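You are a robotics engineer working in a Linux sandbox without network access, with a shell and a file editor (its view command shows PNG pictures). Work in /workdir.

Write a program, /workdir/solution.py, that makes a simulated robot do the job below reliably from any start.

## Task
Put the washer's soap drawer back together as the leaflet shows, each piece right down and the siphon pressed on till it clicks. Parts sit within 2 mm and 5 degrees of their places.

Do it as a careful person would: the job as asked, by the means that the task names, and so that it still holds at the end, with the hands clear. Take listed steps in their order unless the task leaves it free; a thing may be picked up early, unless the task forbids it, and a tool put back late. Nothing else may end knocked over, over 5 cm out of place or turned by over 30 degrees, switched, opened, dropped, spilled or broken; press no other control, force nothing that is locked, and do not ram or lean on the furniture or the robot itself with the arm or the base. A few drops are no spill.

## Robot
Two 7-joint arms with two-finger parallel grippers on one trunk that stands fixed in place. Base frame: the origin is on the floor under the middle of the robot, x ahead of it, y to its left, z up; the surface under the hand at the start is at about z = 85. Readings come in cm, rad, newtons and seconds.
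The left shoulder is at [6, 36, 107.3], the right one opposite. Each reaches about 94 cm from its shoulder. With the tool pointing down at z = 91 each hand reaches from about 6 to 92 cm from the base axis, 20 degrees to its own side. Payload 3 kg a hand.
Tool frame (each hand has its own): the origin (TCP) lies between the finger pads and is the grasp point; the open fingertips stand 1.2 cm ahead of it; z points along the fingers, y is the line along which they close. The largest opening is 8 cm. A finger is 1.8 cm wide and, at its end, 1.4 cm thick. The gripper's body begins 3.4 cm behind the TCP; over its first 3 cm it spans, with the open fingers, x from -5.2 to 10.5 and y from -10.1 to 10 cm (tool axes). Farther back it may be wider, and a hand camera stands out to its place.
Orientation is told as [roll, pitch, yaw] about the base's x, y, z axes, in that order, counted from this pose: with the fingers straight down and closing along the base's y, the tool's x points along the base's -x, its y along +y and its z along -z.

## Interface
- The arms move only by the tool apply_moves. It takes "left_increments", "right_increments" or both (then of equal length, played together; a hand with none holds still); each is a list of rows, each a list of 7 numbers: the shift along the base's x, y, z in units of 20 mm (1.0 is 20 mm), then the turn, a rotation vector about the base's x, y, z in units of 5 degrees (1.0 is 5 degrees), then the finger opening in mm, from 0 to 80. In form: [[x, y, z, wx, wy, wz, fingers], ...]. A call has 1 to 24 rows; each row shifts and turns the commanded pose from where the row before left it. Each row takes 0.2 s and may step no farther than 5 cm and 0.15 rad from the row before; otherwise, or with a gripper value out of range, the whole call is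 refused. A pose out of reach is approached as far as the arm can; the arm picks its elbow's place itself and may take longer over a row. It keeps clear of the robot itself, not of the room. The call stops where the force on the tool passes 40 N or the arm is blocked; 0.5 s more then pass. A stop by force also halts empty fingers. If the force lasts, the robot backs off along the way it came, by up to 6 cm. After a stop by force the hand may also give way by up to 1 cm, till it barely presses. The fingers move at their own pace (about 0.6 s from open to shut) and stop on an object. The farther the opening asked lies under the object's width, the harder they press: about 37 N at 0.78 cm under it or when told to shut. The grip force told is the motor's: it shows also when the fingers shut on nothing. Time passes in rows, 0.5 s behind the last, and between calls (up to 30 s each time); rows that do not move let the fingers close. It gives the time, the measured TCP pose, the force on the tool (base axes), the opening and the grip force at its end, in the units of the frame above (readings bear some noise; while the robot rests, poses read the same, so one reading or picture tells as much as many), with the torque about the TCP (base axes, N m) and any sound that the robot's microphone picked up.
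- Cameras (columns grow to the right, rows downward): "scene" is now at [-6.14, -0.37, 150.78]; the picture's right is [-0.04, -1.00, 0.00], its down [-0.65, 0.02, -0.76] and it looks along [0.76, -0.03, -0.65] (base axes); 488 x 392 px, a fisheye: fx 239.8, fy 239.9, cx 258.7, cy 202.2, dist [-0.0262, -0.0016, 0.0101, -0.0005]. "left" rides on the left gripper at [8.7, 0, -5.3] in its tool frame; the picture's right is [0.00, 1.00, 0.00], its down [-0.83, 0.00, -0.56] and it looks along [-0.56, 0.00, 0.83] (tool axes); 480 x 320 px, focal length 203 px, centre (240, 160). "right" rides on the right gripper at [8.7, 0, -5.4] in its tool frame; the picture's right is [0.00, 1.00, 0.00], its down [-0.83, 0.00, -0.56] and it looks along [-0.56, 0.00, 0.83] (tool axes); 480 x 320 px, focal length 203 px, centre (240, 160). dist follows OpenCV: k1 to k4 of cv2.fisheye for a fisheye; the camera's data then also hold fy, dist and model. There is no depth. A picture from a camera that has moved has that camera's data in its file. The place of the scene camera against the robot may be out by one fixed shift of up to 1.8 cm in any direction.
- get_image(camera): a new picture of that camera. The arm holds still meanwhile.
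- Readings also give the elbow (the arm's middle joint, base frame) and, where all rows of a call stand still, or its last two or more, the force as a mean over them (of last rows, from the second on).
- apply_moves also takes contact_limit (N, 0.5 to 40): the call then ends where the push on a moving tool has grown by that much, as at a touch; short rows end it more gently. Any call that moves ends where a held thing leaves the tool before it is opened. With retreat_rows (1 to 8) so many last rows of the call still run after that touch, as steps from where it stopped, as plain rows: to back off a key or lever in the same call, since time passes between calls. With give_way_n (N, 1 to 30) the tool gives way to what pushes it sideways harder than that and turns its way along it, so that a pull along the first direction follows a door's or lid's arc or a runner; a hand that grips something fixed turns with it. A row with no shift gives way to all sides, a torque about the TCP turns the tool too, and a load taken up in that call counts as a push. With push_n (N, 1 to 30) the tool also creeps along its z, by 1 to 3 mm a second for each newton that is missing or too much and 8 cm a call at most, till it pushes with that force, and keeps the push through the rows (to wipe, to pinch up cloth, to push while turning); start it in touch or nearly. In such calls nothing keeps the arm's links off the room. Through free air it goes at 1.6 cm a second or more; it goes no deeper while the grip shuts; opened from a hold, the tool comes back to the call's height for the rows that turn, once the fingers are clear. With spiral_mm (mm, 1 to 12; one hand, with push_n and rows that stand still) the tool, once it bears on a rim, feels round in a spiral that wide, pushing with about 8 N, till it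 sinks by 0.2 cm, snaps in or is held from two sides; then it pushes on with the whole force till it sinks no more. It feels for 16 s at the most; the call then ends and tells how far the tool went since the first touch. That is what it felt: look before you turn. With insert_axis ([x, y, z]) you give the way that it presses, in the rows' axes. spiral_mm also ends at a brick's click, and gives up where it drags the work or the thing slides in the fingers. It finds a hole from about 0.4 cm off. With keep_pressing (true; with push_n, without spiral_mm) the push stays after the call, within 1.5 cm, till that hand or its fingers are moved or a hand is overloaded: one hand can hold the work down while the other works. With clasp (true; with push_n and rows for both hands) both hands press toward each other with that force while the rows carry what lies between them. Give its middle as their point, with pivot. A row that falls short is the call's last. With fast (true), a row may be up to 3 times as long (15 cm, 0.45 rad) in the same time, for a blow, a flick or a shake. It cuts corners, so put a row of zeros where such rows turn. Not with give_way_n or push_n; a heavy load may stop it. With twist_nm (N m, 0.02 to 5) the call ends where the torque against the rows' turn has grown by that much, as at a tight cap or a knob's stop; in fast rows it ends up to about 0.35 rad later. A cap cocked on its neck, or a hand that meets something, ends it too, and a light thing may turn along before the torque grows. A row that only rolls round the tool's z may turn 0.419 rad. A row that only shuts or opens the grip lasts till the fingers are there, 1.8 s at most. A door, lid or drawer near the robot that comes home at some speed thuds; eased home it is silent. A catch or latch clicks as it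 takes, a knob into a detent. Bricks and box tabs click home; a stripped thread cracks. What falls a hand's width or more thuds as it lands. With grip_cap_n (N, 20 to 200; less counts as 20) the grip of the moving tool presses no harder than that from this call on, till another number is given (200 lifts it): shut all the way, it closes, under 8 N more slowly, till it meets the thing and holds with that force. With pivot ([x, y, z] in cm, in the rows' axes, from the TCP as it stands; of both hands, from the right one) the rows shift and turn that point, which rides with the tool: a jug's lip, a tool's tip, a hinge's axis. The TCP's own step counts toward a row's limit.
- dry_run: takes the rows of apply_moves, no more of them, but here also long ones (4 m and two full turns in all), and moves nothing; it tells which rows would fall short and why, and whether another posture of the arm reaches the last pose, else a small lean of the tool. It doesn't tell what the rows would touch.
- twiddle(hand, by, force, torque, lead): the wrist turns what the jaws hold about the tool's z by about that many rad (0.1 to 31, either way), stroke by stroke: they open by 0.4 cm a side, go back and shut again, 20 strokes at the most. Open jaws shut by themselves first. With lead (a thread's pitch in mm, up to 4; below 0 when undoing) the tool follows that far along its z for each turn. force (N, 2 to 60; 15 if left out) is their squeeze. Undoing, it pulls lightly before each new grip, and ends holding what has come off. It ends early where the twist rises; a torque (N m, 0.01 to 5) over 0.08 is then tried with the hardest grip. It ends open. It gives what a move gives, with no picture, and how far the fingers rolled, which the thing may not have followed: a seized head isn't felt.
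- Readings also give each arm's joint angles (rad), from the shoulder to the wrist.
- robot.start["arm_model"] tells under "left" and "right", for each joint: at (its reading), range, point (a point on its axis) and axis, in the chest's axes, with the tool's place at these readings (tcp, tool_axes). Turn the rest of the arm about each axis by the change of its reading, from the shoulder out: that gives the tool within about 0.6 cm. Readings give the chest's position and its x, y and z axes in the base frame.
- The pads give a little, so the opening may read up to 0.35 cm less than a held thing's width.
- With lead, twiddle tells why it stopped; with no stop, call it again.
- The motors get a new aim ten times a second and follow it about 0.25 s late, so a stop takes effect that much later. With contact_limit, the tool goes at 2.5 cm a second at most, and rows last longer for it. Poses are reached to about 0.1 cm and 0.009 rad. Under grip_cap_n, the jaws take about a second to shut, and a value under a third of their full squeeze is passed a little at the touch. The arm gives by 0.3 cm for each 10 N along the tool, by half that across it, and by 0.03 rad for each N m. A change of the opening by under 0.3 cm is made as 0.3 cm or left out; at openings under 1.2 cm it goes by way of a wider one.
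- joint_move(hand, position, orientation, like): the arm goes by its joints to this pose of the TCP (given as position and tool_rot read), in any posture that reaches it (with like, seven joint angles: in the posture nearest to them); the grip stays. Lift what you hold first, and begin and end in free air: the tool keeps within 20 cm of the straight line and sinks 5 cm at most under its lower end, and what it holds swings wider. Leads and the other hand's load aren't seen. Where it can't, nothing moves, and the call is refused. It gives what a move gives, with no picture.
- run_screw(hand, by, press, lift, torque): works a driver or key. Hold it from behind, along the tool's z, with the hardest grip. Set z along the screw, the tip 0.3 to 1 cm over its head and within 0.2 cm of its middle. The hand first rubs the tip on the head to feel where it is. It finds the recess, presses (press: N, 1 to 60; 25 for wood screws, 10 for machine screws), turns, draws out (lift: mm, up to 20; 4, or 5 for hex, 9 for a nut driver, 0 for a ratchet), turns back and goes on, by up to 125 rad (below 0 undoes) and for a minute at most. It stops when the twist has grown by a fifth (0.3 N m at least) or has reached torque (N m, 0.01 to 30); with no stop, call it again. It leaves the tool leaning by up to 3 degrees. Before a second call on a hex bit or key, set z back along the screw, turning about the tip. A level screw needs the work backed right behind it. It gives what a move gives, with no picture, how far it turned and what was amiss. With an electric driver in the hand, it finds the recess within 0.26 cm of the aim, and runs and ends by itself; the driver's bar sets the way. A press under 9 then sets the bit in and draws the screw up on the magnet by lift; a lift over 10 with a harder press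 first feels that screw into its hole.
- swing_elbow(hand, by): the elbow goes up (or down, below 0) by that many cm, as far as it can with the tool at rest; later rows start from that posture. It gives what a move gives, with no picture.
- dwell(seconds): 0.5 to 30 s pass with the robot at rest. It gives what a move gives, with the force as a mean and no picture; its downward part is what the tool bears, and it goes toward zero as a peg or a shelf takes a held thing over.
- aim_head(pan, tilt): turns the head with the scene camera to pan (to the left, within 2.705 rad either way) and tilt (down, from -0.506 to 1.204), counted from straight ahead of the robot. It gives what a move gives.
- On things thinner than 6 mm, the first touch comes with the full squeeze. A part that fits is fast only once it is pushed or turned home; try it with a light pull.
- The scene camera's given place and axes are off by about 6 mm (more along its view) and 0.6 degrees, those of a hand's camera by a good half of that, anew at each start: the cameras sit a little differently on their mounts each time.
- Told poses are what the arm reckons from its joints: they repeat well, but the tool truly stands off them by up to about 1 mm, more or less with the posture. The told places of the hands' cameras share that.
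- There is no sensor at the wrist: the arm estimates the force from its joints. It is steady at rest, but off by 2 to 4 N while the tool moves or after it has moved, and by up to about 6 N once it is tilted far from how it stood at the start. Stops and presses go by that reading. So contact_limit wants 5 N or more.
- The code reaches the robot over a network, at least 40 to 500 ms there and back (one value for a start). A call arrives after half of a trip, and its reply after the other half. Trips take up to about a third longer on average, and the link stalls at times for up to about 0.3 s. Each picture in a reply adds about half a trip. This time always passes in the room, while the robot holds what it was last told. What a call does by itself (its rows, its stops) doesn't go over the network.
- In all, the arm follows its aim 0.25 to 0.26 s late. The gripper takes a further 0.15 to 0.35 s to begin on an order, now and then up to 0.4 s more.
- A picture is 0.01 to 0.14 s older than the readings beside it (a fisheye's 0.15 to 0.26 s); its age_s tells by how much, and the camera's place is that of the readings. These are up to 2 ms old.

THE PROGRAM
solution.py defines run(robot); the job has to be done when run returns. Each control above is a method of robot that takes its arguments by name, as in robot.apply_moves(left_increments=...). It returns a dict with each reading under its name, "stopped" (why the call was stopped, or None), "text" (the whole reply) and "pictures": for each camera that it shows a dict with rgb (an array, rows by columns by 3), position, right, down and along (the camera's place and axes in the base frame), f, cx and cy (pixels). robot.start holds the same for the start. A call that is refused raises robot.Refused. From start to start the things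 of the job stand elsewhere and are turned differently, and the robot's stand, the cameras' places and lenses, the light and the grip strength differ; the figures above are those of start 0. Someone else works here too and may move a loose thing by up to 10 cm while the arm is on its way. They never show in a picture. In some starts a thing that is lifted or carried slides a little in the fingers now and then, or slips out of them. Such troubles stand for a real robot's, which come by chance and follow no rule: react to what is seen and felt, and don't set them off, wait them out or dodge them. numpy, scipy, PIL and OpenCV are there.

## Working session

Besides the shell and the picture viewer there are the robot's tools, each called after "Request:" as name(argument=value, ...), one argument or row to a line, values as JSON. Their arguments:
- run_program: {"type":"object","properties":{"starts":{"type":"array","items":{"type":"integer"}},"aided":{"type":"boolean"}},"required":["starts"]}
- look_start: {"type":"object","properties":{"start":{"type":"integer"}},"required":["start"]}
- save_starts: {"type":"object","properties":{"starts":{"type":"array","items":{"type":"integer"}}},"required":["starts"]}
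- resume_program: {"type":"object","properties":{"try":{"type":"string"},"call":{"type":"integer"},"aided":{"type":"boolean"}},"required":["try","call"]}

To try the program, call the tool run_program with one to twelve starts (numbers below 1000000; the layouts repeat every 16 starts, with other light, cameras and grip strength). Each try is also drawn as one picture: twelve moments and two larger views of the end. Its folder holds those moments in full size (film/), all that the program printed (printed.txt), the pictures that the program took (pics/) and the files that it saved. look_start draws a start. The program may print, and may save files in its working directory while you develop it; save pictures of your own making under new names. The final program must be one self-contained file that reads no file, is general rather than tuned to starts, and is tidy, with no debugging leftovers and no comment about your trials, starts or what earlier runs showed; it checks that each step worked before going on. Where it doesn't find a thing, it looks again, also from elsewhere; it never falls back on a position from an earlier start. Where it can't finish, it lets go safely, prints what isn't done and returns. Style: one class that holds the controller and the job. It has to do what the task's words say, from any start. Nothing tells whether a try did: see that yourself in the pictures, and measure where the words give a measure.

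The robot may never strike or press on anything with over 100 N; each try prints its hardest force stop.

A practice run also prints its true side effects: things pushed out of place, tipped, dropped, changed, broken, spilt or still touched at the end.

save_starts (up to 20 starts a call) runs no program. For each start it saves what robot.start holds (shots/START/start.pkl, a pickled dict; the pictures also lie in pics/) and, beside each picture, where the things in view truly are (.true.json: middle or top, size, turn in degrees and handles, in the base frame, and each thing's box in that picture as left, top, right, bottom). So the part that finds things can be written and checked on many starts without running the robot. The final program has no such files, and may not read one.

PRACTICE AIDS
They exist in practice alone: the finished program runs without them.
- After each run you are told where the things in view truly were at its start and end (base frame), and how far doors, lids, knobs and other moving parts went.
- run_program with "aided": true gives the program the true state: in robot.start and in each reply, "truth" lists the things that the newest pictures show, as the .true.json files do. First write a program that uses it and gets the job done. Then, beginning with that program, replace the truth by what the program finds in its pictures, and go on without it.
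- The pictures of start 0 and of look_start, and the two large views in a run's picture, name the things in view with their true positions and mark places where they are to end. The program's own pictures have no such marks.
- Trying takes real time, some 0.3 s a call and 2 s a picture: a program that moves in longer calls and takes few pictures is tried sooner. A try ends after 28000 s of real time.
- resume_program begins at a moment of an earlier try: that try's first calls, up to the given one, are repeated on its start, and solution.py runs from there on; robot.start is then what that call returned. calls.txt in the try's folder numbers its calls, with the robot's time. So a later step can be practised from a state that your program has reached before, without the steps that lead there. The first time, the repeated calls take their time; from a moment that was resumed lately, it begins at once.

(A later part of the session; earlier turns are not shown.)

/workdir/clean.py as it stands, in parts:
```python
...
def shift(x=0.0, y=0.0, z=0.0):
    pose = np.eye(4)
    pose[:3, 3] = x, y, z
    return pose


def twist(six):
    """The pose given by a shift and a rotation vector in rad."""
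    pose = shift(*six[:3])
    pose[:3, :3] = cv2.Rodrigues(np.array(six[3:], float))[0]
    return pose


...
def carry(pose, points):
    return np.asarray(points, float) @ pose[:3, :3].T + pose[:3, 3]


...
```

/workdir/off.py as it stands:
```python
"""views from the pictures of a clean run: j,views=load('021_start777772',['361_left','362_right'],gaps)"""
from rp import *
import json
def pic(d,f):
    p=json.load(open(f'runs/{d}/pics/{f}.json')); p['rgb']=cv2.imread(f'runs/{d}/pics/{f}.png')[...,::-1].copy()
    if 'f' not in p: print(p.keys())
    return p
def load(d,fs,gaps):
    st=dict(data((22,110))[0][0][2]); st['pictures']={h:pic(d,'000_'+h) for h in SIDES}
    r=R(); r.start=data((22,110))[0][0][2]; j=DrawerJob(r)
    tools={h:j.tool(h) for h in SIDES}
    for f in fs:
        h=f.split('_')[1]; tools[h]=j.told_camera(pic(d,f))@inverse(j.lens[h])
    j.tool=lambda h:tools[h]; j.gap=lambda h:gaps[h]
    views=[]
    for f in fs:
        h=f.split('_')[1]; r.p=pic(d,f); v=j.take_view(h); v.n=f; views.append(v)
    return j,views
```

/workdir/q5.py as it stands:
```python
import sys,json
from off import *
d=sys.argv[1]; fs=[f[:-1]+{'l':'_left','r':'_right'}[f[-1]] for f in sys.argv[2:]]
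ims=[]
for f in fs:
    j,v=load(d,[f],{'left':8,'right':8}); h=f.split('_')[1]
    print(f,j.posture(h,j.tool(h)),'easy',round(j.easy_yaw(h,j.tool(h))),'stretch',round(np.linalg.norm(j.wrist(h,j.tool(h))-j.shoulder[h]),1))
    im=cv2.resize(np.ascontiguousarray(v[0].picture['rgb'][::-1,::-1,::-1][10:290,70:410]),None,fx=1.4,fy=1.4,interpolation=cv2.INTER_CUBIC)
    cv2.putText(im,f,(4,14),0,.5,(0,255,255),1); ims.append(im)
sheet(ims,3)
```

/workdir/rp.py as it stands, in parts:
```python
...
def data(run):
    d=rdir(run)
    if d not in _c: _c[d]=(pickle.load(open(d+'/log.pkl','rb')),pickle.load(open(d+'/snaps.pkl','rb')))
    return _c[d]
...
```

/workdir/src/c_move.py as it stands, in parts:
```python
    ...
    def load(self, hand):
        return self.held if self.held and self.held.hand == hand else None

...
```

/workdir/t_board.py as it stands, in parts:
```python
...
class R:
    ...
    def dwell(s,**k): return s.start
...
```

View /workdir/v/a.png

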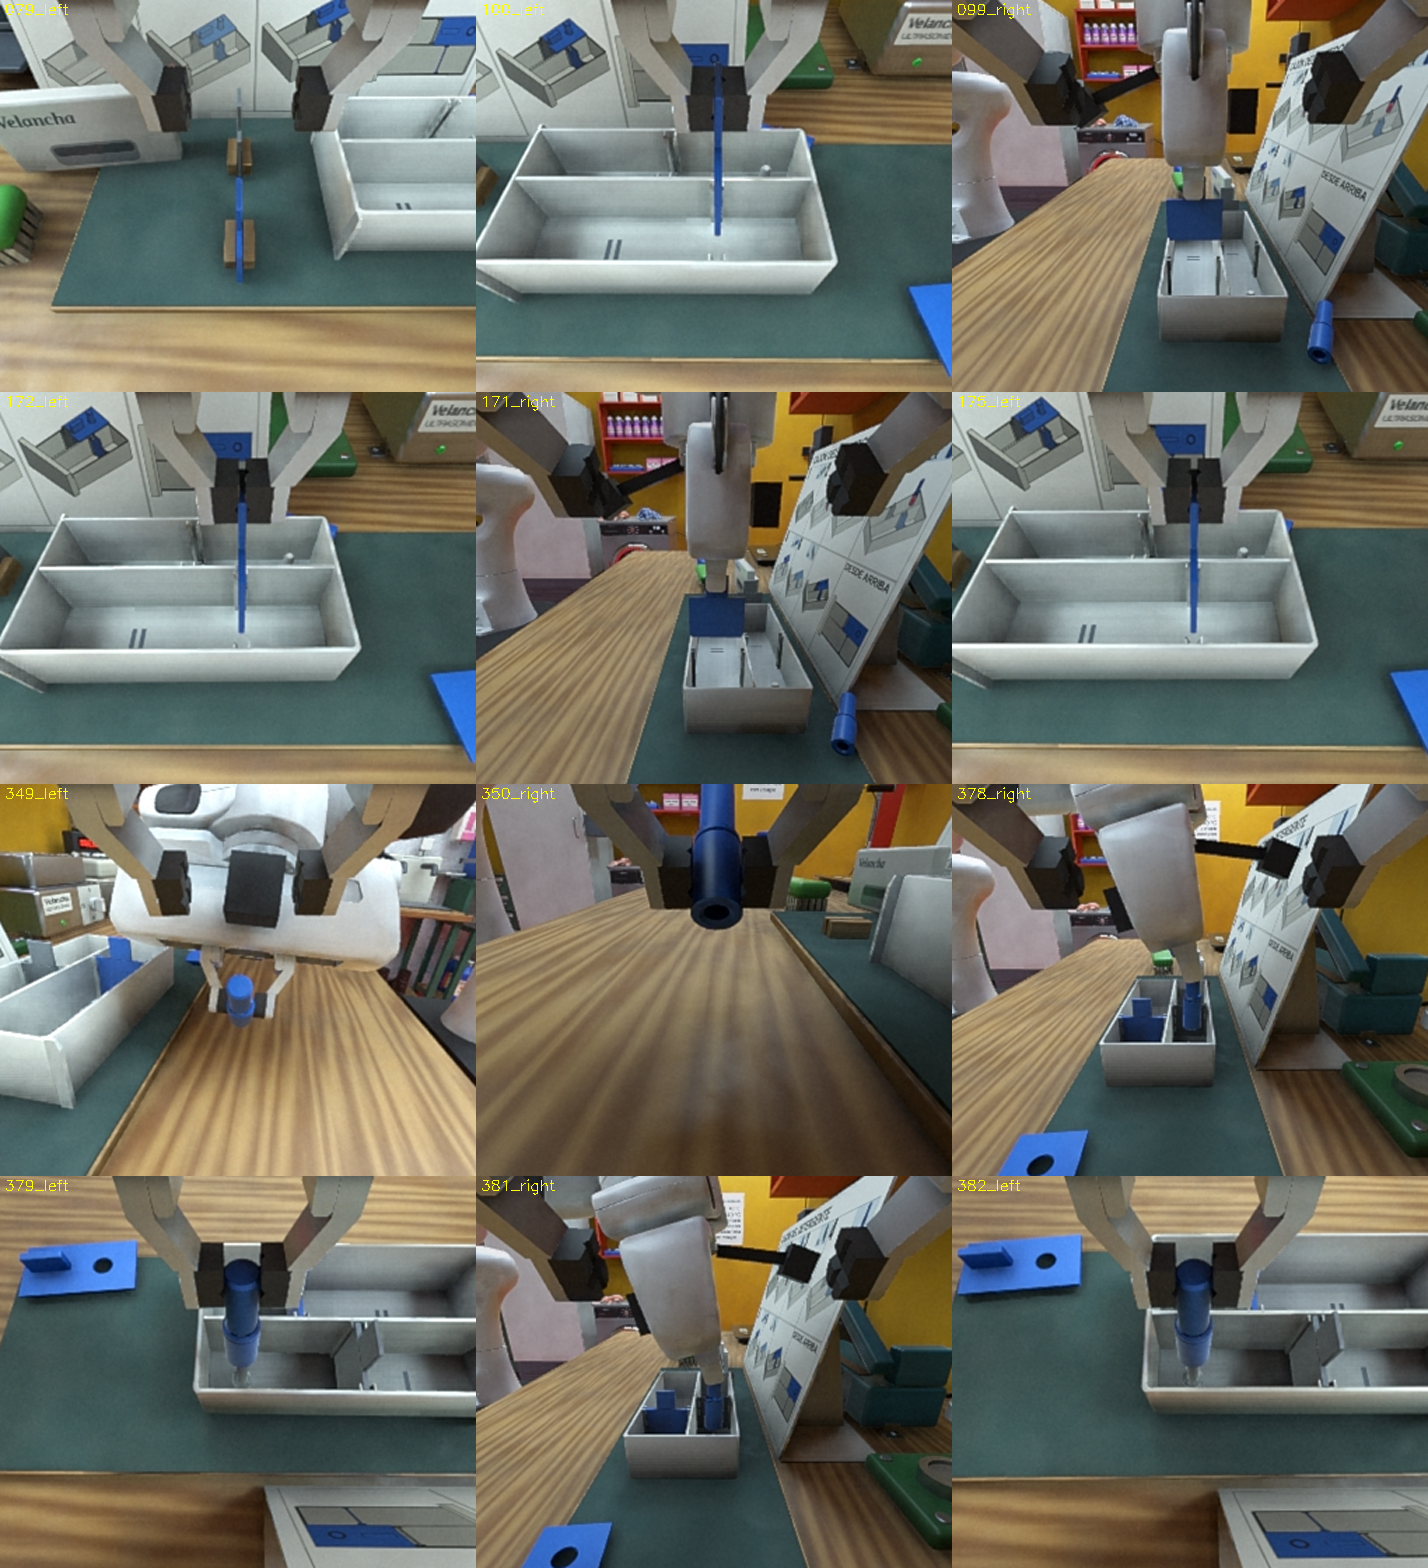

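```bash
cd /workdir && python3 q5.py 033_start4273 094l 108l 113l 131r 132l 229l 253r 288l 304r 305l 314r 315l | cut -c1-120; cat runs/033_start4273/printed.txt; python3 - <<'E'
import re,glob
d='runs/033_start4273'
calls=[l.split() for l in open(d+'/calls.txt')]
pics=sorted((int(f.split('/')[-1].split('_')[0]),f.split('_')[-1][0]) for f in glob.glob(d+'/pics/*.png'))[3:]
k=0;out=[];t0=0
for c in calls:
    t=float(c[1])
    if c[3]=='get_image': out.append(f'\n{c[0]}[{pics[k][0]}{pics[k][1]}]'); k+=1
    elif c[3]=='apply_moves': out.append(f'{t-t0:.1f}')
    else: out.append(c[3][:3])
    t0=t
print(' '.join(out)[500:].replace(' \n',' | '))
E
```

```text
094_left [ 67.98  21.53 102.54   0.29  -5.12   0.01] easy -58 stretch 55.2
108_left [ 71.88  15.36 102.54   4.52  -2.38  59.98] easy -62 stretch 62.0
113_left [ 75.2   21.77  98.95   0.14 -19.91   0.81] easy -57 stretch 56.1
131_right [ 78.2  -14.61 106.67  34.8    0.21  90.05] easy 62 stretch 66.0
132_left [ 77.89   1.52  99.31   0.03 -19.83   0.06] easy -71 stretch 65.7
229_left [ 60.31   5.91  96.85 -29.77  -0.22 -89.75] easy -74 stretch 49.4
253_right [ 72.77 -21.   107.47  30.31 -17.57  59.59] easy 58 stretch 54.6
288_left [ 73.43  -9.98  95.13 -13.47 -14.29 -45.57] easy -79 stretch 66.6
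304_right [ 73.65  -5.73 106.04  17.38 -30.36  29.62] easy 69 stretch 56.1
305_left [ 83.11   2.31  99.09 -20.19 -10.15 -91.11] easy -69 stretch 70.3
314_right [ 73.52  -5.78 105.68  17.18 -29.74  30.24] easy 69 stretch 56.1
315_left [ 83.15   2.17  99.24 -19.85  -9.89 -90.96] easy -69 stretch 70.5
Setback: the gate has slipped out of the fingers.
Setback: the left hand was stopped: stopped in row 2 (left hand): the arm was blocked; the commanded pose is now the measured one.
The drawer is back together.
 1.1 1.7 2.8 1.9 dry 5.5 1.0 | 108[131r] | 109[132l] 1.5 1.1 3.6 2.9 2.1 1.6 dry 5.5 1.0 2.3 dry 1.0 2.7 | 123[148l] dry 5.4 2.9 | 127[153l] dry 5.5 5.3 | 131[158l] 2.6 dry 3.2 | 135[162l] 2.0 1.0 2.3 1.8 1.9 1.3 1.4 dry 1.5 2.4 1.1 dry 4.7 | 149[178r] | 150[179l] 1.4 1.1 3.9 2.8 2.3 1.7 dry 4.7 2.2 dry 1.1 3.1 | 163[193l] dry 5.5 2.9 | 167[197l] dry 5.5 5.2 | 171[202l] dry 4.7 1.9 dry 3.5 1.0 | 178[210r] 2.0 1.1 2.4 1.9 1.9 1.2 1.5 dry 1.0 5.5 2.4 1.7 1.3 2.0 dry 5.5 0.8 | 196[229l] | 197[230r] 2.5 1.1 2.9 1.8 1.3 1.8 1.9 dry 1.0 5.5 0.9 dry 1.7 5.4 2.9 2.2 1.1 2.1 dry 4.7 | 218[253r] | 219[254l] 2.2 1.1 2.6 3.3 1.3 1.3 1.2 1.3 1.3 1.2 1.3 2.3 1.7 dry 4.6 2.3 dry 1.0 1.9 | 239[276l] dry 5.5 2.9 | 243[280l] dry 3.5 | 246[283l] 2.9 dry 2.2 1.1 | 251[288l] 1.9 1.1 2.4 1.7 1.9 1.2 1.5 dry 1.4 1.3 3.9 2.4 dry 3.7 | 266[304r] | 267[305l] 3.4 dry 3.7 dry 1.1 dry 3.7 | 275[314r] | 276[315l] 3.6 | 278[317r] | 279[318l] 1.3 1.0 3.1 1.7 1.1 1.3 1.0 3.1 1.5 1.8 1.7 dry 3.6 2.1 dry 1.1 4.0 | 297[337l] dry 5.5 2.9 | 301[341l] dry 5.4 5.4 | 305[346l] 3.3 dry 2.9 | 309[350l] 1.9 1.1 2.4 1.7 1.9 1.2 1.5 dry 1.0 3.7 1.6 dry 4.6 | 323[365r] | 324[366l] 1.5 1.1 3.8 2.9 1.9 1.6 dry 4.7 2.2 dry 2.5 | 336[378l] dry 5.5 2.9 | 340[383l] dry 5.5 5.2 | 344[387l] dry 4.7
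```

View /workdir/v/a.png

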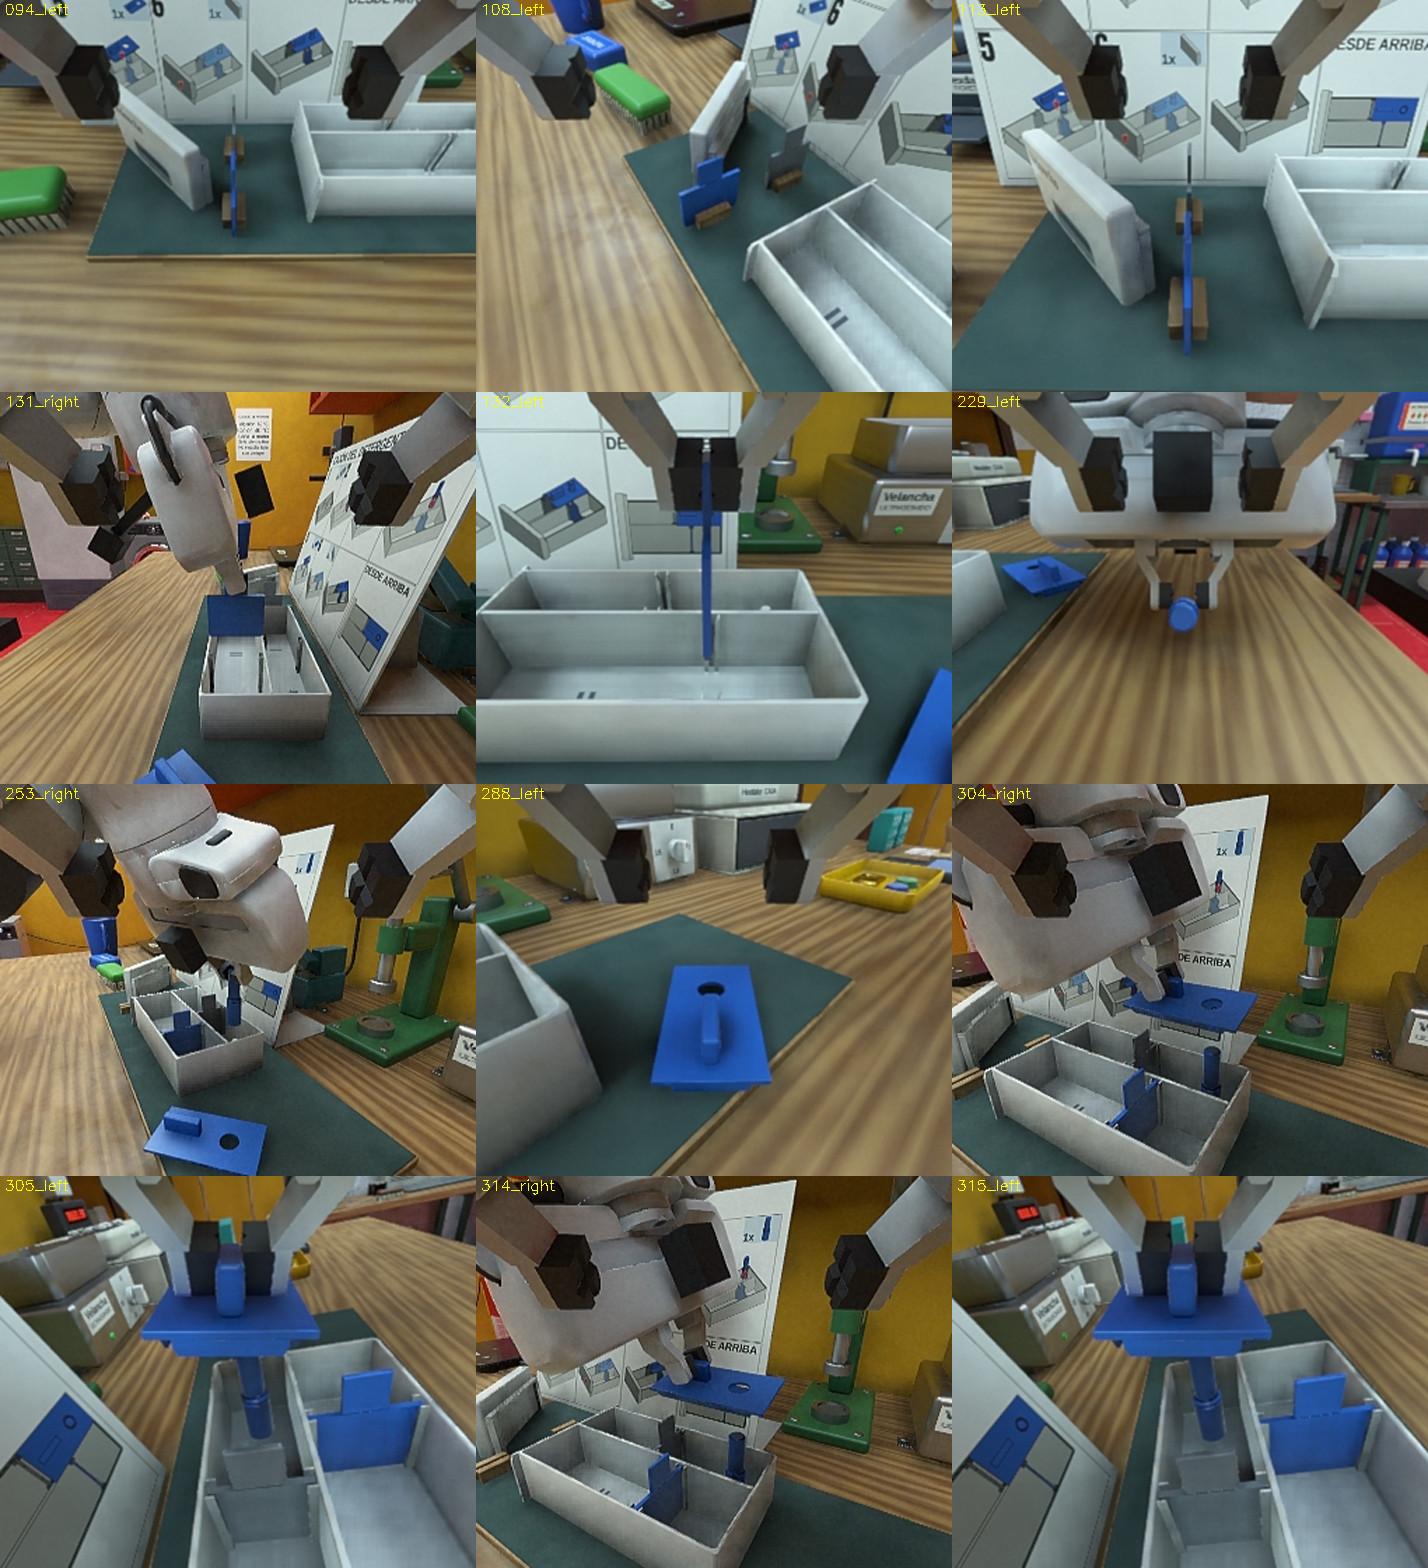

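```bash
cd /workdir && cat > cl.py <<'E'
"""python3 cl.py RUNDIR from to: compact call list of a clean run"""
import re,glob,sys
d='runs/'+sys.argv[1]
calls=[l.split() for l in open(d+'/calls.txt')]
pics=sorted((int(f.split('/')[-1].split('_')[0]),f.split('_')[-1][0]) for f in glob.glob(d+'/pics/*.png'))[3:]
k=0;out=[];t0=0
for c in calls:
    t=float(c[1]); n=int(c[0])
    if c[3]=='get_image': s=f'| {c[0]}[{pics[k][0]}{pics[k][1]}]'; k+=1
    elif c[3]=='apply_moves': s=f'{t-t0:.1f}'
    else: s=(c[0]+':' if c[3][0]!='d' else '')+c[3][:3]+''.join(c[4:])[:12]
    if int(sys.argv[2])<=n<=int(sys.argv[3]): out.append(s)
    t0=t
print(' '.join(out))
E
python3 cl.py 033_start4256 265 360; python3 q5.py 033_start4256 315r 336r 335l | cut -c1-120; grep -c joint_move runs/033_start4256/calls.txt
```

```text
5.5 4.6 | 267[306l] dry 4.3 2.0 dry 5.5 4.4 1.1 | 275[315r] 1.9 1.1 2.4 1.7 1.9 1.2 1.5 dry 1.3 3.1 5.4 3.3 2.5 dry dry dry dry 4.7 | 294[335l] | 295[336r] 2.3 dry 4.7 299:joi dry 1.5 dry 5.5 1.4 dry 1.1 dry 3.1 1.7 1.0 2.0 1.8 1.7 1.9 dry 1.3 1.7 | 318[362r] dry 5.5 2.8 | 322[366r] dry 3.5 | 325[369r] dry 5.5 1.3 | 329[374r] 9.2 dry 5.5 4.6 1.1 | 335[380r] 1.8 1.1 2.4 1.7 1.9 1.2 1.5 dry 1.0 5.5 1.6 2.3 dry 3.5 | 350[396l] | 351[397r] 1.7 | 353[399l] | 354[400r] 1.2 1.1 2.3 1.9 1.1 1.0
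315_right [ 64.87 -34.28  94.46  13.81  -2.87 198.43] easy 47 stretch 49.6
336_right [ 58.57  -8.37  99.1  -10.12  -4.    89.82] easy 73 stretch 52.6
335_left [ 50.57   3.59 107.53 -30.24 -17.68 -60.15] easy -81 stretch 39.0
2
```

```bash
cd /workdir && sed -n 296,308p runs/033_start4256/calls.txt | tr '\n' ';' && cat > solution.py <<'E'
import numpy as np
def run(robot):
    o=robot.dwell(seconds=0.5)
    for h in ('left','right'): print(h,o[h+'_position'],o[h+'_tool_rot'],np.degrees(o[h+'_joint angles']).round(),o[h+'_elbow'],o[h+'_finger_gap'])
    like=[0.194,-0.164,0.093,1.957,0.016,1.349,0.281]
    p=np.array(o['right_position'])
    for d in ((0,0,0),(6,0,0),(12,0,0),(6,8,0),(0,-8,0),(0,0,8),(10,0,8),(0,0,-6)):
        try:
            o=robot.joint_move(hand='right',position=(p+d).tolist(),orientation=[0,0,0],like=like)
            print(d,'ok',np.degrees(o['right_joint angles']).round(),o['time']); break
        except robot.Refused as e: print(d,e)
E
```

```text
296 540.9 s apply_moves;297 541.0 s dry_run;298 545.7 s apply_moves;299 547.6 s joint_move;300 547.7 s dry_run;301 549.2 s apply_moves;302 549.4 s dry_run;303 554.9 s apply_moves;304 556.3 s apply_moves;305 556.7 s dry_run;306 557.8 s apply_moves;307 558.2 s dry_run;308 561.3 s apply_moves;
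```

Request:
resume_program(
  try="033_start4256",
  call=304,
)

```text
start 4256: the program ran to its end; ended at 559 s after 9 calls; force stops 0; side effects: sd cover is still touched; picture: runs/034_start4256/film.png
truly, at the start (base frame, cm): liquid gate middle [50.3, 11.5, 89.4], turned -90.0 degrees; drawer divider middle [58.8, 11.5, 89.4], turned -90.0 degrees; softener cover middle [66.2, -31.9, 86.8], turned 20.0 degrees; drawer front middle [49.9, 19.7, 89.6], turned 135.0 degrees; softener siphon middle [53.3, -25.0, 87.0], turned 168.0 degrees; button press lever middle [79.3, -20.1, 114.2], turned to -0.0 degrees (shut 0.0, open 45.0); leaflet middle [71.7, 10.0, 99.7], turned -90.0 degrees; laundry brush middle [51.0, 33.0, 87.1], turned -80.0 degrees; press ram middle [80.0, -17.0, 99.8], slid to -0.0 (shut 0.0, open 5.2); print key middle [81.0, 37.0, 95.7], slid to -0.0 (shut 0.0, open 0.3); soap drawer shell middle [55.5, -5.2, 88.6], turned -90.0 degrees; ultrasonic timer middle [75.7, -41.5, 89.6], turned to 0.0 degrees (shut 0.0, open 270.0); laundry soap bar middle [51.0, 50.0, 86.7], turned -75.0 degrees; drawer kit board middle [55.5, -4.0, 86.2], turned -90.0 degrees; button blank middle [51.0, -53.0, 85.9], turned -90.0 degrees; laundry scale tare button middle [68.7, 54.6, 88.1], slid to -0.0 (shut 0.0, open 0.2)
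truly, at the end (base frame, cm): liquid gate middle [53.2, -8.8, 89.8], turned -90.0 degrees; drawer divider middle [58.5, -5.2, 89.8], turned -90.0 degrees; softener cover middle [35.6, -40.1, 110.1], turned -180.0 degrees; drawer front middle [49.9, 19.7, 89.6], turned 135.0 degrees; softener siphon middle [58.6, -12.4, 90.1], turned -126.0 degrees; laundry brush middle [51.0, 33.0, 87.1], turned -80.0 degrees; laundry soap bar middle [51.0, 50.0, 86.7], turned -75.0 degrees; button blank middle [51.0, -53.0, 85.9], turned -90.0 degrees; button blank middle [51.0, -57.0, 85.9], turned -90.0 degrees; belt buckle middle [55.5, -54.0, 85.7], turned -90.0 degrees; button tray middle [53.0, -57.0, 86.2], turned -90.0 degrees; button blank middle [51.0, -61.0, 85.9], turned -90.0 degrees; plastic jug middle [53.0, 65.9, 91.3], turned 90.0 degrees; belt buckle middle [55.5, -60.0, 85.7], turned -90.0 degrees; laundry scale tare button middle [68.7, 54.6, 88.1], slid to -0.0 (shut 0.0, open 0.2); ink pad middle [51.5, -73.0, 85.8], turned -90.0 degrees
truly, parts that move: button press lever turns from 0 (shut) to 45 (open) degrees: -0 at the start, -0 to -0 on the way, -0 at the end; press ram slides from 0 (shut) to 52 (open) mm: -0 at the start, -0 to -0 on the way, -0 at the end; print key slides from 0 (shut) to 3 (open) mm: -0 at the start, -0 to -0 on the way, -0 at the end; ultrasonic timer turns from 0 (shut) to 270 (open) degrees: 0 at the start, 0 to 0 on the way, 0 at the end; laundry scale tare button slides from 0 (shut) to 2 (open) mm: -0 at the start, -0 to -0 on the way, -0 at the end; till key 1 slides from 0 (shut) to 3 (open) mm: -0 at the start, -0 to -0 on the way, -0 at the end; till key 2 slides from 0 (shut) to 3 (open) mm: -0 at the start, -0 to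 -0 on the way, -0 at the end; till key 4 slides from 0 (shut) to 3 (open) mm: -0 at the start, -0 to -0 on the way, -0 at the end
left [35.61, 37.98, 106.07] [0.0, 0.003, 0.0] [  3. -47.  -7. 161.  -5.  66.   1.] [-11.6, 37.9, 134.79] 7.99
right [37.56, -40.05, 112.08] [0.0, 0.007, 0.005] [-135.   59.  141.  148.  -33.   86.   25.] [-7.2, -56.6, 128.88] 0.73
(0, 0, 0) it found no way there; nothing moved
(6, 0, 0) it found no way there; nothing moved
(12, 0, 0) it found no way there; nothing moved
(6, 8, 0) it found no way there; nothing moved
(0, -8, 0) it found no way there; nothing moved
(0, 0, 8) it found no way there; nothing moved
(10, 0, 8) it found no way there; nothing moved
(0, 0, -6) it found no way there; nothing moved
```

```bash
cd /workdir && cat > q8.py <<'E'
import glob
from rp import *
st=data((22,110))[0][0][2]
def fk(h,q):
    m=st['arm_model'][h]; T=np.eye(4)
    for k in range(7):
        T=T@shift(*m['point'][k])@twist([0,0,0,*(np.array(m['axis'][k])*(q[k]-m['at'][k]))])@shift(*-np.array(m['point'][k]))
    return carry(T,m['tcp'])+st['chest position']
rows=[]
for d in sorted(glob.glob('runs/0[23]*_start*')):
    try: log=pickle.load(open(d+'/log.pkl','rb'))
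    except Exception: continue
    last=None
    for n,k,o in log:
        if n=='joint_move':
            h=k['hand']; a,b=np.array(last[h+'_joint angles']),np.array(o[h+'_joint angles'])
            P=np.array([fk(h,a+(b-a)*s) for s in np.linspace(0,1,21)]); dv=P-P[0]; i=np.linalg.norm(dv,axis=1).argmax()
            rows.append((round(P[0][0]),h[0],np.degrees(a[:3]).round().astype(int).tolist(),np.degrees(b[:3]).round().astype(int).tolist(),dv[i].round().astype(int).tolist(),round(dv[:,0].max()),round(o['time']-last['time'],1)))
        if 'left_position' in o and n!='start': last=o
for r in sorted(rows)[::2]: print(*r)
a=np.radians([-135,59,141,148,-33,86,25]); b=np.radians([3,-47,-7,161,-5,66,1])
print(np.array([fk('right',a+(b-a)*s) for s in np.linspace(0,1,6)]).round())
E
python3 q8.py
```

```text
37 l [-130, 54, 147] [-27, -50, 27] [-7, 1, -22] 0 5.5
37 l [-126, 56, 145] [-27, -50, 27] [-7, 1, -22] 0 4.9
37 l [137, 59, -142] [-27, -51, 27] [-6, 1, -24] 1 6.5
37 r [-136, 59, 141] [-30, -47, 18] [-7, 2, -23] 0 4.6
37 r [-136, 59, 142] [-30, -47, 19] [-7, 2, -23] 0 4.8
37 r [129, 55, -147] [-7, -44, 0] [-6, 0, -24] 0 5.7
42 l [51, -49, -41] [-6, -35, 3] [-1, 0, 3] 0 2.7
42 r [-132, 45, 142] [-14, -36, 13] [-5, 1, -22] 0 5.0
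42 r [-132, 46, 142] [-14, -36, 13] [-5, 0, -22] 0 5.9
42 r [31, -39, -25] [-12, -36, 11] [0, 0, 1] 0 2.3
47 l [-123, 36, 136] [-21, -27, 23] [-3, 0, -18] 0 4.4
47 l [-114, 47, 127] [-11, -25, 8] [-4, -3, -20] 0 4.8
47 l [-45, -35, 43] [5, -25, 1] [-1, 0, 2] 0 2.3
47 l [64, -46, -52] [-10, -26, 8] [-2, 0, 5] 0 2.9
47 r [-137, 37, 133] [-7, -24, -5] [-2, 2, -19] 0 5.0
47 r [-133, 34, 141] [-22, -27, 21] [-3, 0, -18] 0 4.7
47 r [-128, 40, 132] [-15, -25, 9] [-3, 2, -19] 0 4.6
47 r [-127, 37, 136] [2, -25, -1] [-3, 1, -20] 0 5.4
47 r [27, -28, -22] [3, -25, -1] [0, 0, 0] 0 1.8
48 l [-102, 53, 124] [-4, -25, 9] [-5, -3, -21] 0 4.4
48 l [65, -41, -49] [-31, -30, 32] [-3, 0, 7] 0 3.9
48 l [137, 36, -133] [-5, -24, 15] [-2, 1, -19] 0 5.0
48 r [-133, 36, 136] [1, -25, -6] [-3, 1, -19] 0 5.3
52 l [-123, 32, 125] [-11, -17, 3] [-1, -2, -16] 0 4.4
52 l [-111, 32, 125] [8, -17, -3] [-2, -1, -16] 0 4.8
52 l [108, 32, -125] [0, -17, -7] [-2, 1, -16] 0 4.3
52 r [-133, 25, 134] [0, -17, -4] [-1, 1, -15] 0 5.2
52 r [-121, 25, 135] [8, -16, -1] [-1, 1, -15] 0 4.7
52 r [-104, 35, 122] [14, -17, -6] [-2, 1, -17] 0 4.7
52 r [-63, -28, 51] [-1, -17, -4] [-1, 0, 3] 0 2.7
[[ 38. -40. 112.]
 [ 35. -34.  95.]
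 [ 29. -36.  87.]
 [ 29. -42.  89.]
 [ 33. -43.  97.]
 [ 36. -38. 106.]]
```

```bash
cd /workdir && ls && diff -r src src_v033; wc -l src/*.py good_033.py; cat build.sh
```

```text
base.py
build.sh
cal0.pkl
cal0.py
cl.py
clean.py
dv.sh
e1.py
e2.py
e3.py
e4.py
e5.py
e6.py
ed.py
ev.sh
good_020.py
good_029.py
good_033.py
layouts.py
lg.py
meas.py
mont.py
off.py
p.py
pa1.txt
pa2.txt
pics
plan_after.txt
plan_before.txt
probe1.py
q1.py
q2.py
q3.py
q4.py
q5.py
q6.py
q7.py
q8.py
res.py
rp.py
runs
shape.py
shots
solution.py
src
src_v012
src_v015
src_v016
src_v017a
src_v019
src_v020
src_v029
src_v033
st324.pkl
start0
t1.py
t10.py
t11.py
t12.py
t13.py
t14.py
t15.py
t16.py
t17.py
t18.py
t19.py
t2.py
t20.py
t21.py
t22.py
t23.py
t24.py
t25.py
t3.py
t4.py
t5.py
t6.py
t7.py
t8.py
t9.py
t_board.py
t_col.py
t_col2.py
t_div.py
t_drop.py
t_dv.py
t_env.py
t_fall.py
t_ins.py
t_mat.py
t_nook.py
t_plan.py
t_push.py
t_search.py
t_seat.py
t_sl.py
t_survey.py
t_why.py
truth_table.py
v
diff -r src/c_move.py src_v033/c_move.py
105,107c105
<             give = 0.5 + 0.07 * np.linalg.norm(self.state[f"{hand}_force"])
<             fell_short = np.linalg.norm(lag[:3, 3]) > give  # which a guarded move does not tell
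<             share = 1.0 if stopped or fell_short else 0.0 if "contact_limit" in options else 0.2
---
>             share = 1.0 if stopped else 0.0 if "contact_limit" in options else 0.2
   425 src/a_geo.py
   342 src/b_see.py
   269 src/c_move.py
   703 src/d_job.py
   175 src/dev.py
  1737 good_033.py
  3651 total
#!/bin/bash
# ./build.sh [dev]  -> solution.py
cd /workdir
cat src/a_geo.py src/b_see.py src/c_move.py src/d_job.py > solution.py
cp solution.py clean.py
if [ "$1" = dev ]; then cat src/dev.py >> solution.py; echo "CHAOS, STAGE = ${2:-0}, ${3:-0}" >> solution.py; fi
python3 -c "import ast;ast.parse(open('solution.py').read())" && wc -l solution.py
```

```bash
cd /workdir && cat src/c_move.py
```

```text
    # ------------------------------------------------------------------------ arms

    def tool(self, hand):
        pose = shift(*self.state[f"{hand}_position"])
        pose[:3, :3] = Rotation.from_euler("xyz", self.state[f"{hand}_tool_rot"]).as_matrix()
        return pose @ DOWN

    def gap(self, hand):
        return self.state[f"{hand}_finger_gap"]

    def load(self, hand):
        return self.held if self.held and self.held.hand == hand else None

    def easy_yaw(self, hand, pose):
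        """The tool's yaw with the wrist's last joint in the middle of its range."""
        return heading(pose[:3, 3] - self.shoulder[hand]) - 45 * SIDES[hand]

    def posture(self, hand, pose):
        """A tool pose as its position, its lean, and a yaw that does not pass the wrist's stop."""
        axis = np.cross(pose[:3, 2], Z)
        lean = unit(axis) * np.degrees(np.arctan2(np.linalg.norm(axis), -pose[2, 2]))
        yaw, easy = heading(-(turn(*-lean) @ pose)[:3, 0]), self.easy_yaw(hand, pose)
        return np.r_[pose[:3, 3], lean[:2], easy + wrapped(yaw - easy)]

    def wrist(self, hand, pose):
        flange = carry(pose, -20.7 * Z)
        inward = self.shoulder[hand] - flange
        return flange + 8.8 * unit(inward - (inward @ pose[:3, 2]) * pose[:3, 2])

    def strain(self, hand, pose, reserve=1.0):
        """How awkward a pose is for the arm; infinite if it is out of reach. Plans keep a reserve."""
        stretch = np.linalg.norm(self.wrist(hand, pose) - self.shoulder[hand])
        if not 22 + 3 * reserve < stretch < 71.4 - reserve or pose[2, 2] > 0.4 - 0.2 * reserve:
            return np.inf
        wound = abs(self.posture(hand, pose)[5] - self.easy_yaw(hand, pose))
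        if wound > 178 - 16 * reserve:
            return np.inf
        return (1.5 * ramp(stretch, 66, 70.5) + ramp(stretch, 42, 30) + 2 * ramp(wound, 90, 165)
                + 3 * (1 + pose[2, 2]))

    @staticmethod
    def body(pose, gap, load=None):
        """The boxes of a hand and of what it carries."""
        carried = [placed(pose @ inverse(load.grasp.pose), MODELS[load.name].boxes)] if load else []
        return joined([hand_boxes(pose, gap)] + carried)

    def forearm(self, hand, pose):
        wrist = self.wrist(hand, pose)
        back = unit(self.shoulder[hand] + 25 * Z - wrist)
        return axes(unit(np.cross(Z, back)), back, wrist + 13 * back)[None], np.array([[5.5, 5.5, 19]])

    def arm(self, hand, pose):
        """The boxes of a hand as it is now, and of its forearm, at a pose."""
        return joined([self.body(pose, self.gap(hand), self.load(hand)), self.forearm(hand, pose)])

    def ground(self):
        return placed(self.places["mat"], GROUND)

    def obstacles(self, without=()):
        return joined([self.beside_board(LEAFLET), self.beside_board(KEEP_OUT),
                       placed(self.places["mat"], HOLDERS), self.things(without)])

    def all_round(self, hand):
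        """All that a moving hand has to keep clear of."""
        load, other = self.load(hand), OTHER[hand]
        return joined([self.obstacles([load.name] if load else []), self.ground(),
                       self.arm(other, self.tool(other))])

    def height(self, pose, gap, load=None):
        """How high the lowest part of a hand or its load is over the mat."""
        frames, halves = self.body(pose, gap, load)
        return (frames[:, 2, 3] - (abs(frames[:, 2, :3]) * halves).sum(1)).min() - self.places["mat"][2, 3]

    def lifted(self, pose, gap, load=None, height=PASSING_HEIGHT):
        """The pose raised, if need be, to a height: as a rule one that passes over anything on the board."""
        return shift(z=max(height - self.height(pose, gap, load), 0)) @ pose

    def between(self, hand, start, end, step, eased=False):
        """Poses that lead from start to end, about step cm or 2 * step degrees apart."""
        start, end = self.posture(hand, start), self.posture(hand, end)
        change = end - start
        length = max(np.linalg.norm(change[:3]), (np.linalg.norm(change[3:5]) + abs(change[5])) / 1.7)
        count = int(length / step) + 1 + eased
        shares = np.arange(1, count + 1) / count
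        if eased:
            shares = shares ** 2 * (3 - 2 * shares)
        return [shift(*six[:3]) @ turn(*six[3:5]) @ turn(z=six[5]) @ DOWN
                for six in start + shares[:, None] * change]

    def rows(self, hand, poses):
        steps = zip([self.aim[hand]] + poses, poses)
        return {f"{hand}_increments": [
            [*((end - start)[:3, 3] / 2).tolist(),
             *(np.degrees(rotation_vector(end @ inverse(start))) / 5).tolist(), 10.0 * self.opening[hand]]
            for start, end in steps]}

    def play(self, hand, poses, **options):
        """Leads a hand through poses, and returns why it stopped early, if it did."""
        for first in range(0, len(poses), 24):
            part = poses[first:first + 24]
            self.state = self.robot.apply_moves(**self.rows(hand, part), **options)
            self.clicked |= bool(self.held) and self.held.name == "siphon" and "snap" in self.state["text"]
            stopped = self.state["stopped"] or ("out of reach" if "out of reach" in self.state["text"] else None)
            lag = inverse(part[-1]) @ self.tool(hand)
            give = 0.5 + 0.07 * np.linalg.norm(self.state[f"{hand}_force"])
            fell_short = np.linalg.norm(lag[:3, 3]) > give  # which a guarded move does not tell
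            share = 1.0 if stopped or fell_short else 0.0 if "contact_limit" in options else 0.2
            self.aim[hand] = part[-1] @ twist(share * np.r_[lag[:3, 3], rotation_vector(lag)])
            self.check_hold()
            if stopped:
                return stopped
        return None

    def check_hold(self):
        """Follows the piece in the hand. When it has gone, the fingers part, so that it is not left caught."""
        if self.held:
            name, hand, grasp = self.held.name, self.held.hand, self.held.grasp
            self.places[name] = self.tool(hand) @ inverse(grasp.pose)
            if self.gap(hand) < 0.4 * grasp.width or f"({hand} hand): the held thing left" in self.state["text"]:
                self.held = None
                self.lose(name)
                self.set_fingers(hand, min(self.gap(hand) + NEARLY_SHUT, WIDE_OPEN))
                raise RuntimeError(f"the {name} has slipped out of the fingers")

    def lose(self, name):
        self.last_seen[name] = carry(self.places.pop(name), MODELS[name].middle)

    def move(self, hand, goal, step=3.0):
        """A straight move through free air."""
        stopped = self.play(hand, self.between(hand, self.aim[hand], goal, step, eased=True))
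        if stopped:
            raise RuntimeError(f"the {hand} hand was stopped: {stopped}")

    def feel(self, hand, goal, step=0.4, limit=8):
        """A slow straight move that ends at a touch; returns whether there was one."""
        return bool(self.play(hand, self.between(hand, self.aim[hand], goal, step), contact_limit=limit))

    def set_fingers(self, hand, opening):
        if opening != self.opening[hand]:
            self.opening[hand] = opening
            self.play(hand, [self.aim[hand]] * 4)

    def in_reach(self, hand, poses):
        poses = poses[::-1][::len(poses) // 24 + 1][::-1]
        return "fall short" not in self.robot.dry_run(**self.rows(hand, poses))["text"]

    def detours(self, hand, goal):
        """The corners of ways to a goal, up, over and down: the shortest first, but a load is kept
        low, and from over the open shell, out of which it could hardly be picked."""
        start, gap, load, ways = self.aim[hand], self.gap(hand), self.load(hand), {}
        levels = [(height, 0) for height in CARRYING_HEIGHTS if load] + [(PASSING_HEIGHT, rise) for rise in (0, 4, 9)]
        for back, side, (height, rise) in product((0, 7, 10, 14, 22), (0, -7, 7) if load else (0,), levels):
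            first, last = (self.lifted(pose, gap, load, height) for pose in (start, goal))
            beside, lane = shift(y=side) @ last, max(first[0, 3], last[0, 3]) - back
            drawn = [shift(min(lane - pose[0, 3], 0), 0, rise) @ pose for pose in (first, beside)]
            corners = [start]
            for corner in (first, *drawn, beside, last, goal):
                if not np.allclose(corner, corners[-1], atol=1e-3):
                    corners.append(corner)
            cost = 0.0
            for leg in zip(corners, corners[1:]):
                track = spread(*(corner[:3, 3] for corner in leg), 1.0)[0]
                cost += 3 + len(track)
                if load:
                    cost += 0.12 * len(track) * sum(self.height(corner, gap, load) for corner in leg)
                    cost += 10 * (abs(carry(inverse(self.places["shell"]), track)[:, :2]) < (8, 13)).all(1).sum()
            ways[np.round(corners, 2).tobytes()] = cost, corners
        return [corners for _, corners in sorted(ways.values(), key=lambda way: way[0])]

    def paths(self, hand, goal):
        """Those ways to a goal that are within reach and clear of things, the roomy ones first."""
        others, narrow = self.all_round(hand), []
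        leeway = MODELS[self.held.name].leeway if self.load(hand) else 2.0
        ends = [(pose[:3, 3], clearance(self.arm(hand, pose), others)) for pose in (self.aim[hand], goal)]
        for corners in self.detours(hand, goal) if ends[1][1] > -0.1 else ():
            poses = [pose for leg in zip(corners, corners[1:]) for pose in self.between(hand, *leg, 2.5)]
            if any(self.strain(hand, pose, reserve=0) == np.inf for pose in poses):
                continue
            shortfall = 0.0
            for pose in poses:
                wanted = min(leeway, *(0.8 * room + 0.15 * np.linalg.norm(pose[:3, 3] - end) for end, room in ends))
                room = clearance(self.arm(hand, pose), others)
                too_narrow = room < min(0.5, ends[0][1] - 0.35, ends[1][1] - 0.35)
                shortfall = np.inf if too_narrow else max(shortfall, wanted - room)
                if too_narrow:
                    break
            if shortfall == 0:
                yield corners[1:], poses
            elif shortfall < np.inf:
                narrow.append((shortfall, corners[1:], poses))
        yield from (entry[1:] for entry in sorted(narrow, key=lambda entry: entry[0]))

    def travel(self, hand, goal):
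        """Takes a hand to a pose by a free path; returns whether there was one."""
        for corners, poses in islice(self.paths(hand, goal), 3):
            if not poses or self.in_reach(hand, poses):
                for corner in corners:
                    self.move(hand, corner, 2.2 if self.load(hand) else 3.0)
                return True
        return False

    def go(self, hand, goal):
        if not self.travel(hand, goal):
            raise RuntimeError(f"the {hand} hand has no free way")

    def park(self, hand):
        """Takes an empty hand out of the way."""
        x, y, z = self.places["mat"][:3, 3]
        goal = shift(min(x - 20, 48), y + 42 * SIDES[hand], z + 20) @ DOWN
        if np.linalg.norm(self.posture(hand, goal) - self.posture(hand, self.aim[hand])) > 4:
            self.go(hand, goal)

    def untwist(self, hand):
        """Brings an arm whose shoulder has wound up back to its first posture, high over the free table."""
        x, y, z = self.places["mat"][:3, 3]
        goal = shift(min(x - 18, 52), y + 36 * SIDES[hand], z + 26) @ DOWN
        self.failed[hand, "untwist"] += 1
        if not self.load(OTHER[hand]) or np.linalg.norm((self.tool(OTHER[hand]) - goal)[:3, 3]) < 32:
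            self.park(OTHER[hand])
        self.go(hand, goal)
        self.state = self.robot.joint_move(hand=hand, position=goal[:3, 3].tolist(), orientation=[0, 0, 0],
                                           like=self.robot.start[f"{hand}_joint angles"])
        self.aim[hand] = self.tool(hand)
        self.failed[hand, "untwist"] = 0
        self.check_hold()

    # ------------------------------------------------------------------------ looking

    def look(self, hand, points, distances, merit, room=3.0):
        """Takes a picture of points from the free viewpoint that has the most merit, if there is one.

        merit: a function of the direction and the distance of a view."""
        target, other, options = np.mean(points, axis=0), OTHER[hand], []
        for yaw, lean, distance in product(range(0, 360, 30), (25, 10, -5, -20, -35), distances):
            upright = turn(z=yaw) @ turn(y=lean) @ DOWN
            camera = upright @ self.lens[hand]
            pose = shift(*target - distance * camera[:3, 2] - camera[:3, 3]) @ upright
            effort = np.linalg.norm(self.posture(hand, pose) - self.posture(hand, self.aim[hand]))
            cost = 0.15 * self.strain(hand, pose) + effort / 1000 - merit(camera[:3, 2], distance)
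            if cost < np.inf:
                options.append((cost, pose))
        others, tried = self.all_round(hand), 0
        screens = joined([hand_boxes(self.tool(other), self.gap(other)), self.beside_board(LEAFLET)])
        for _, pose in sorted(options, key=lambda option: option[0]):
            eye = (pose @ self.lens[hand])[:3, 3]
            if (self.lifted(pose, self.gap(hand))[2, 3] - pose[2, 3] < 0.01
                    and in_the_way(screens, eye, np.array(points)).mean() < 0.35
                    and clearance(self.arm(hand, pose), others) > room):
                if self.travel(hand, pose):
                    return self.take_view(hand)
                tried += 1
                if tried > 5:
                    break
        return None

    def look_round(self, hand, target, count, distances, room=3.0):
        """Pictures of a place from directions that differ as much as they can."""
        views = []

        def merit(direction, distance):
            apart = [np.linalg.norm(direction - view.told[:3, 2]) for view in views]
            return 2 * min(apart + [0.9]) - distance / 30 - 3 * ramp(direction[2], -0.7, -0.2)

        self.park(OTHER[hand])
        self.set_fingers(hand, WIDE_OPEN)
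        while len(views) < count and (view := self.look(hand, [target], distances, merit, room)):
            views.append(view)
        return views
```

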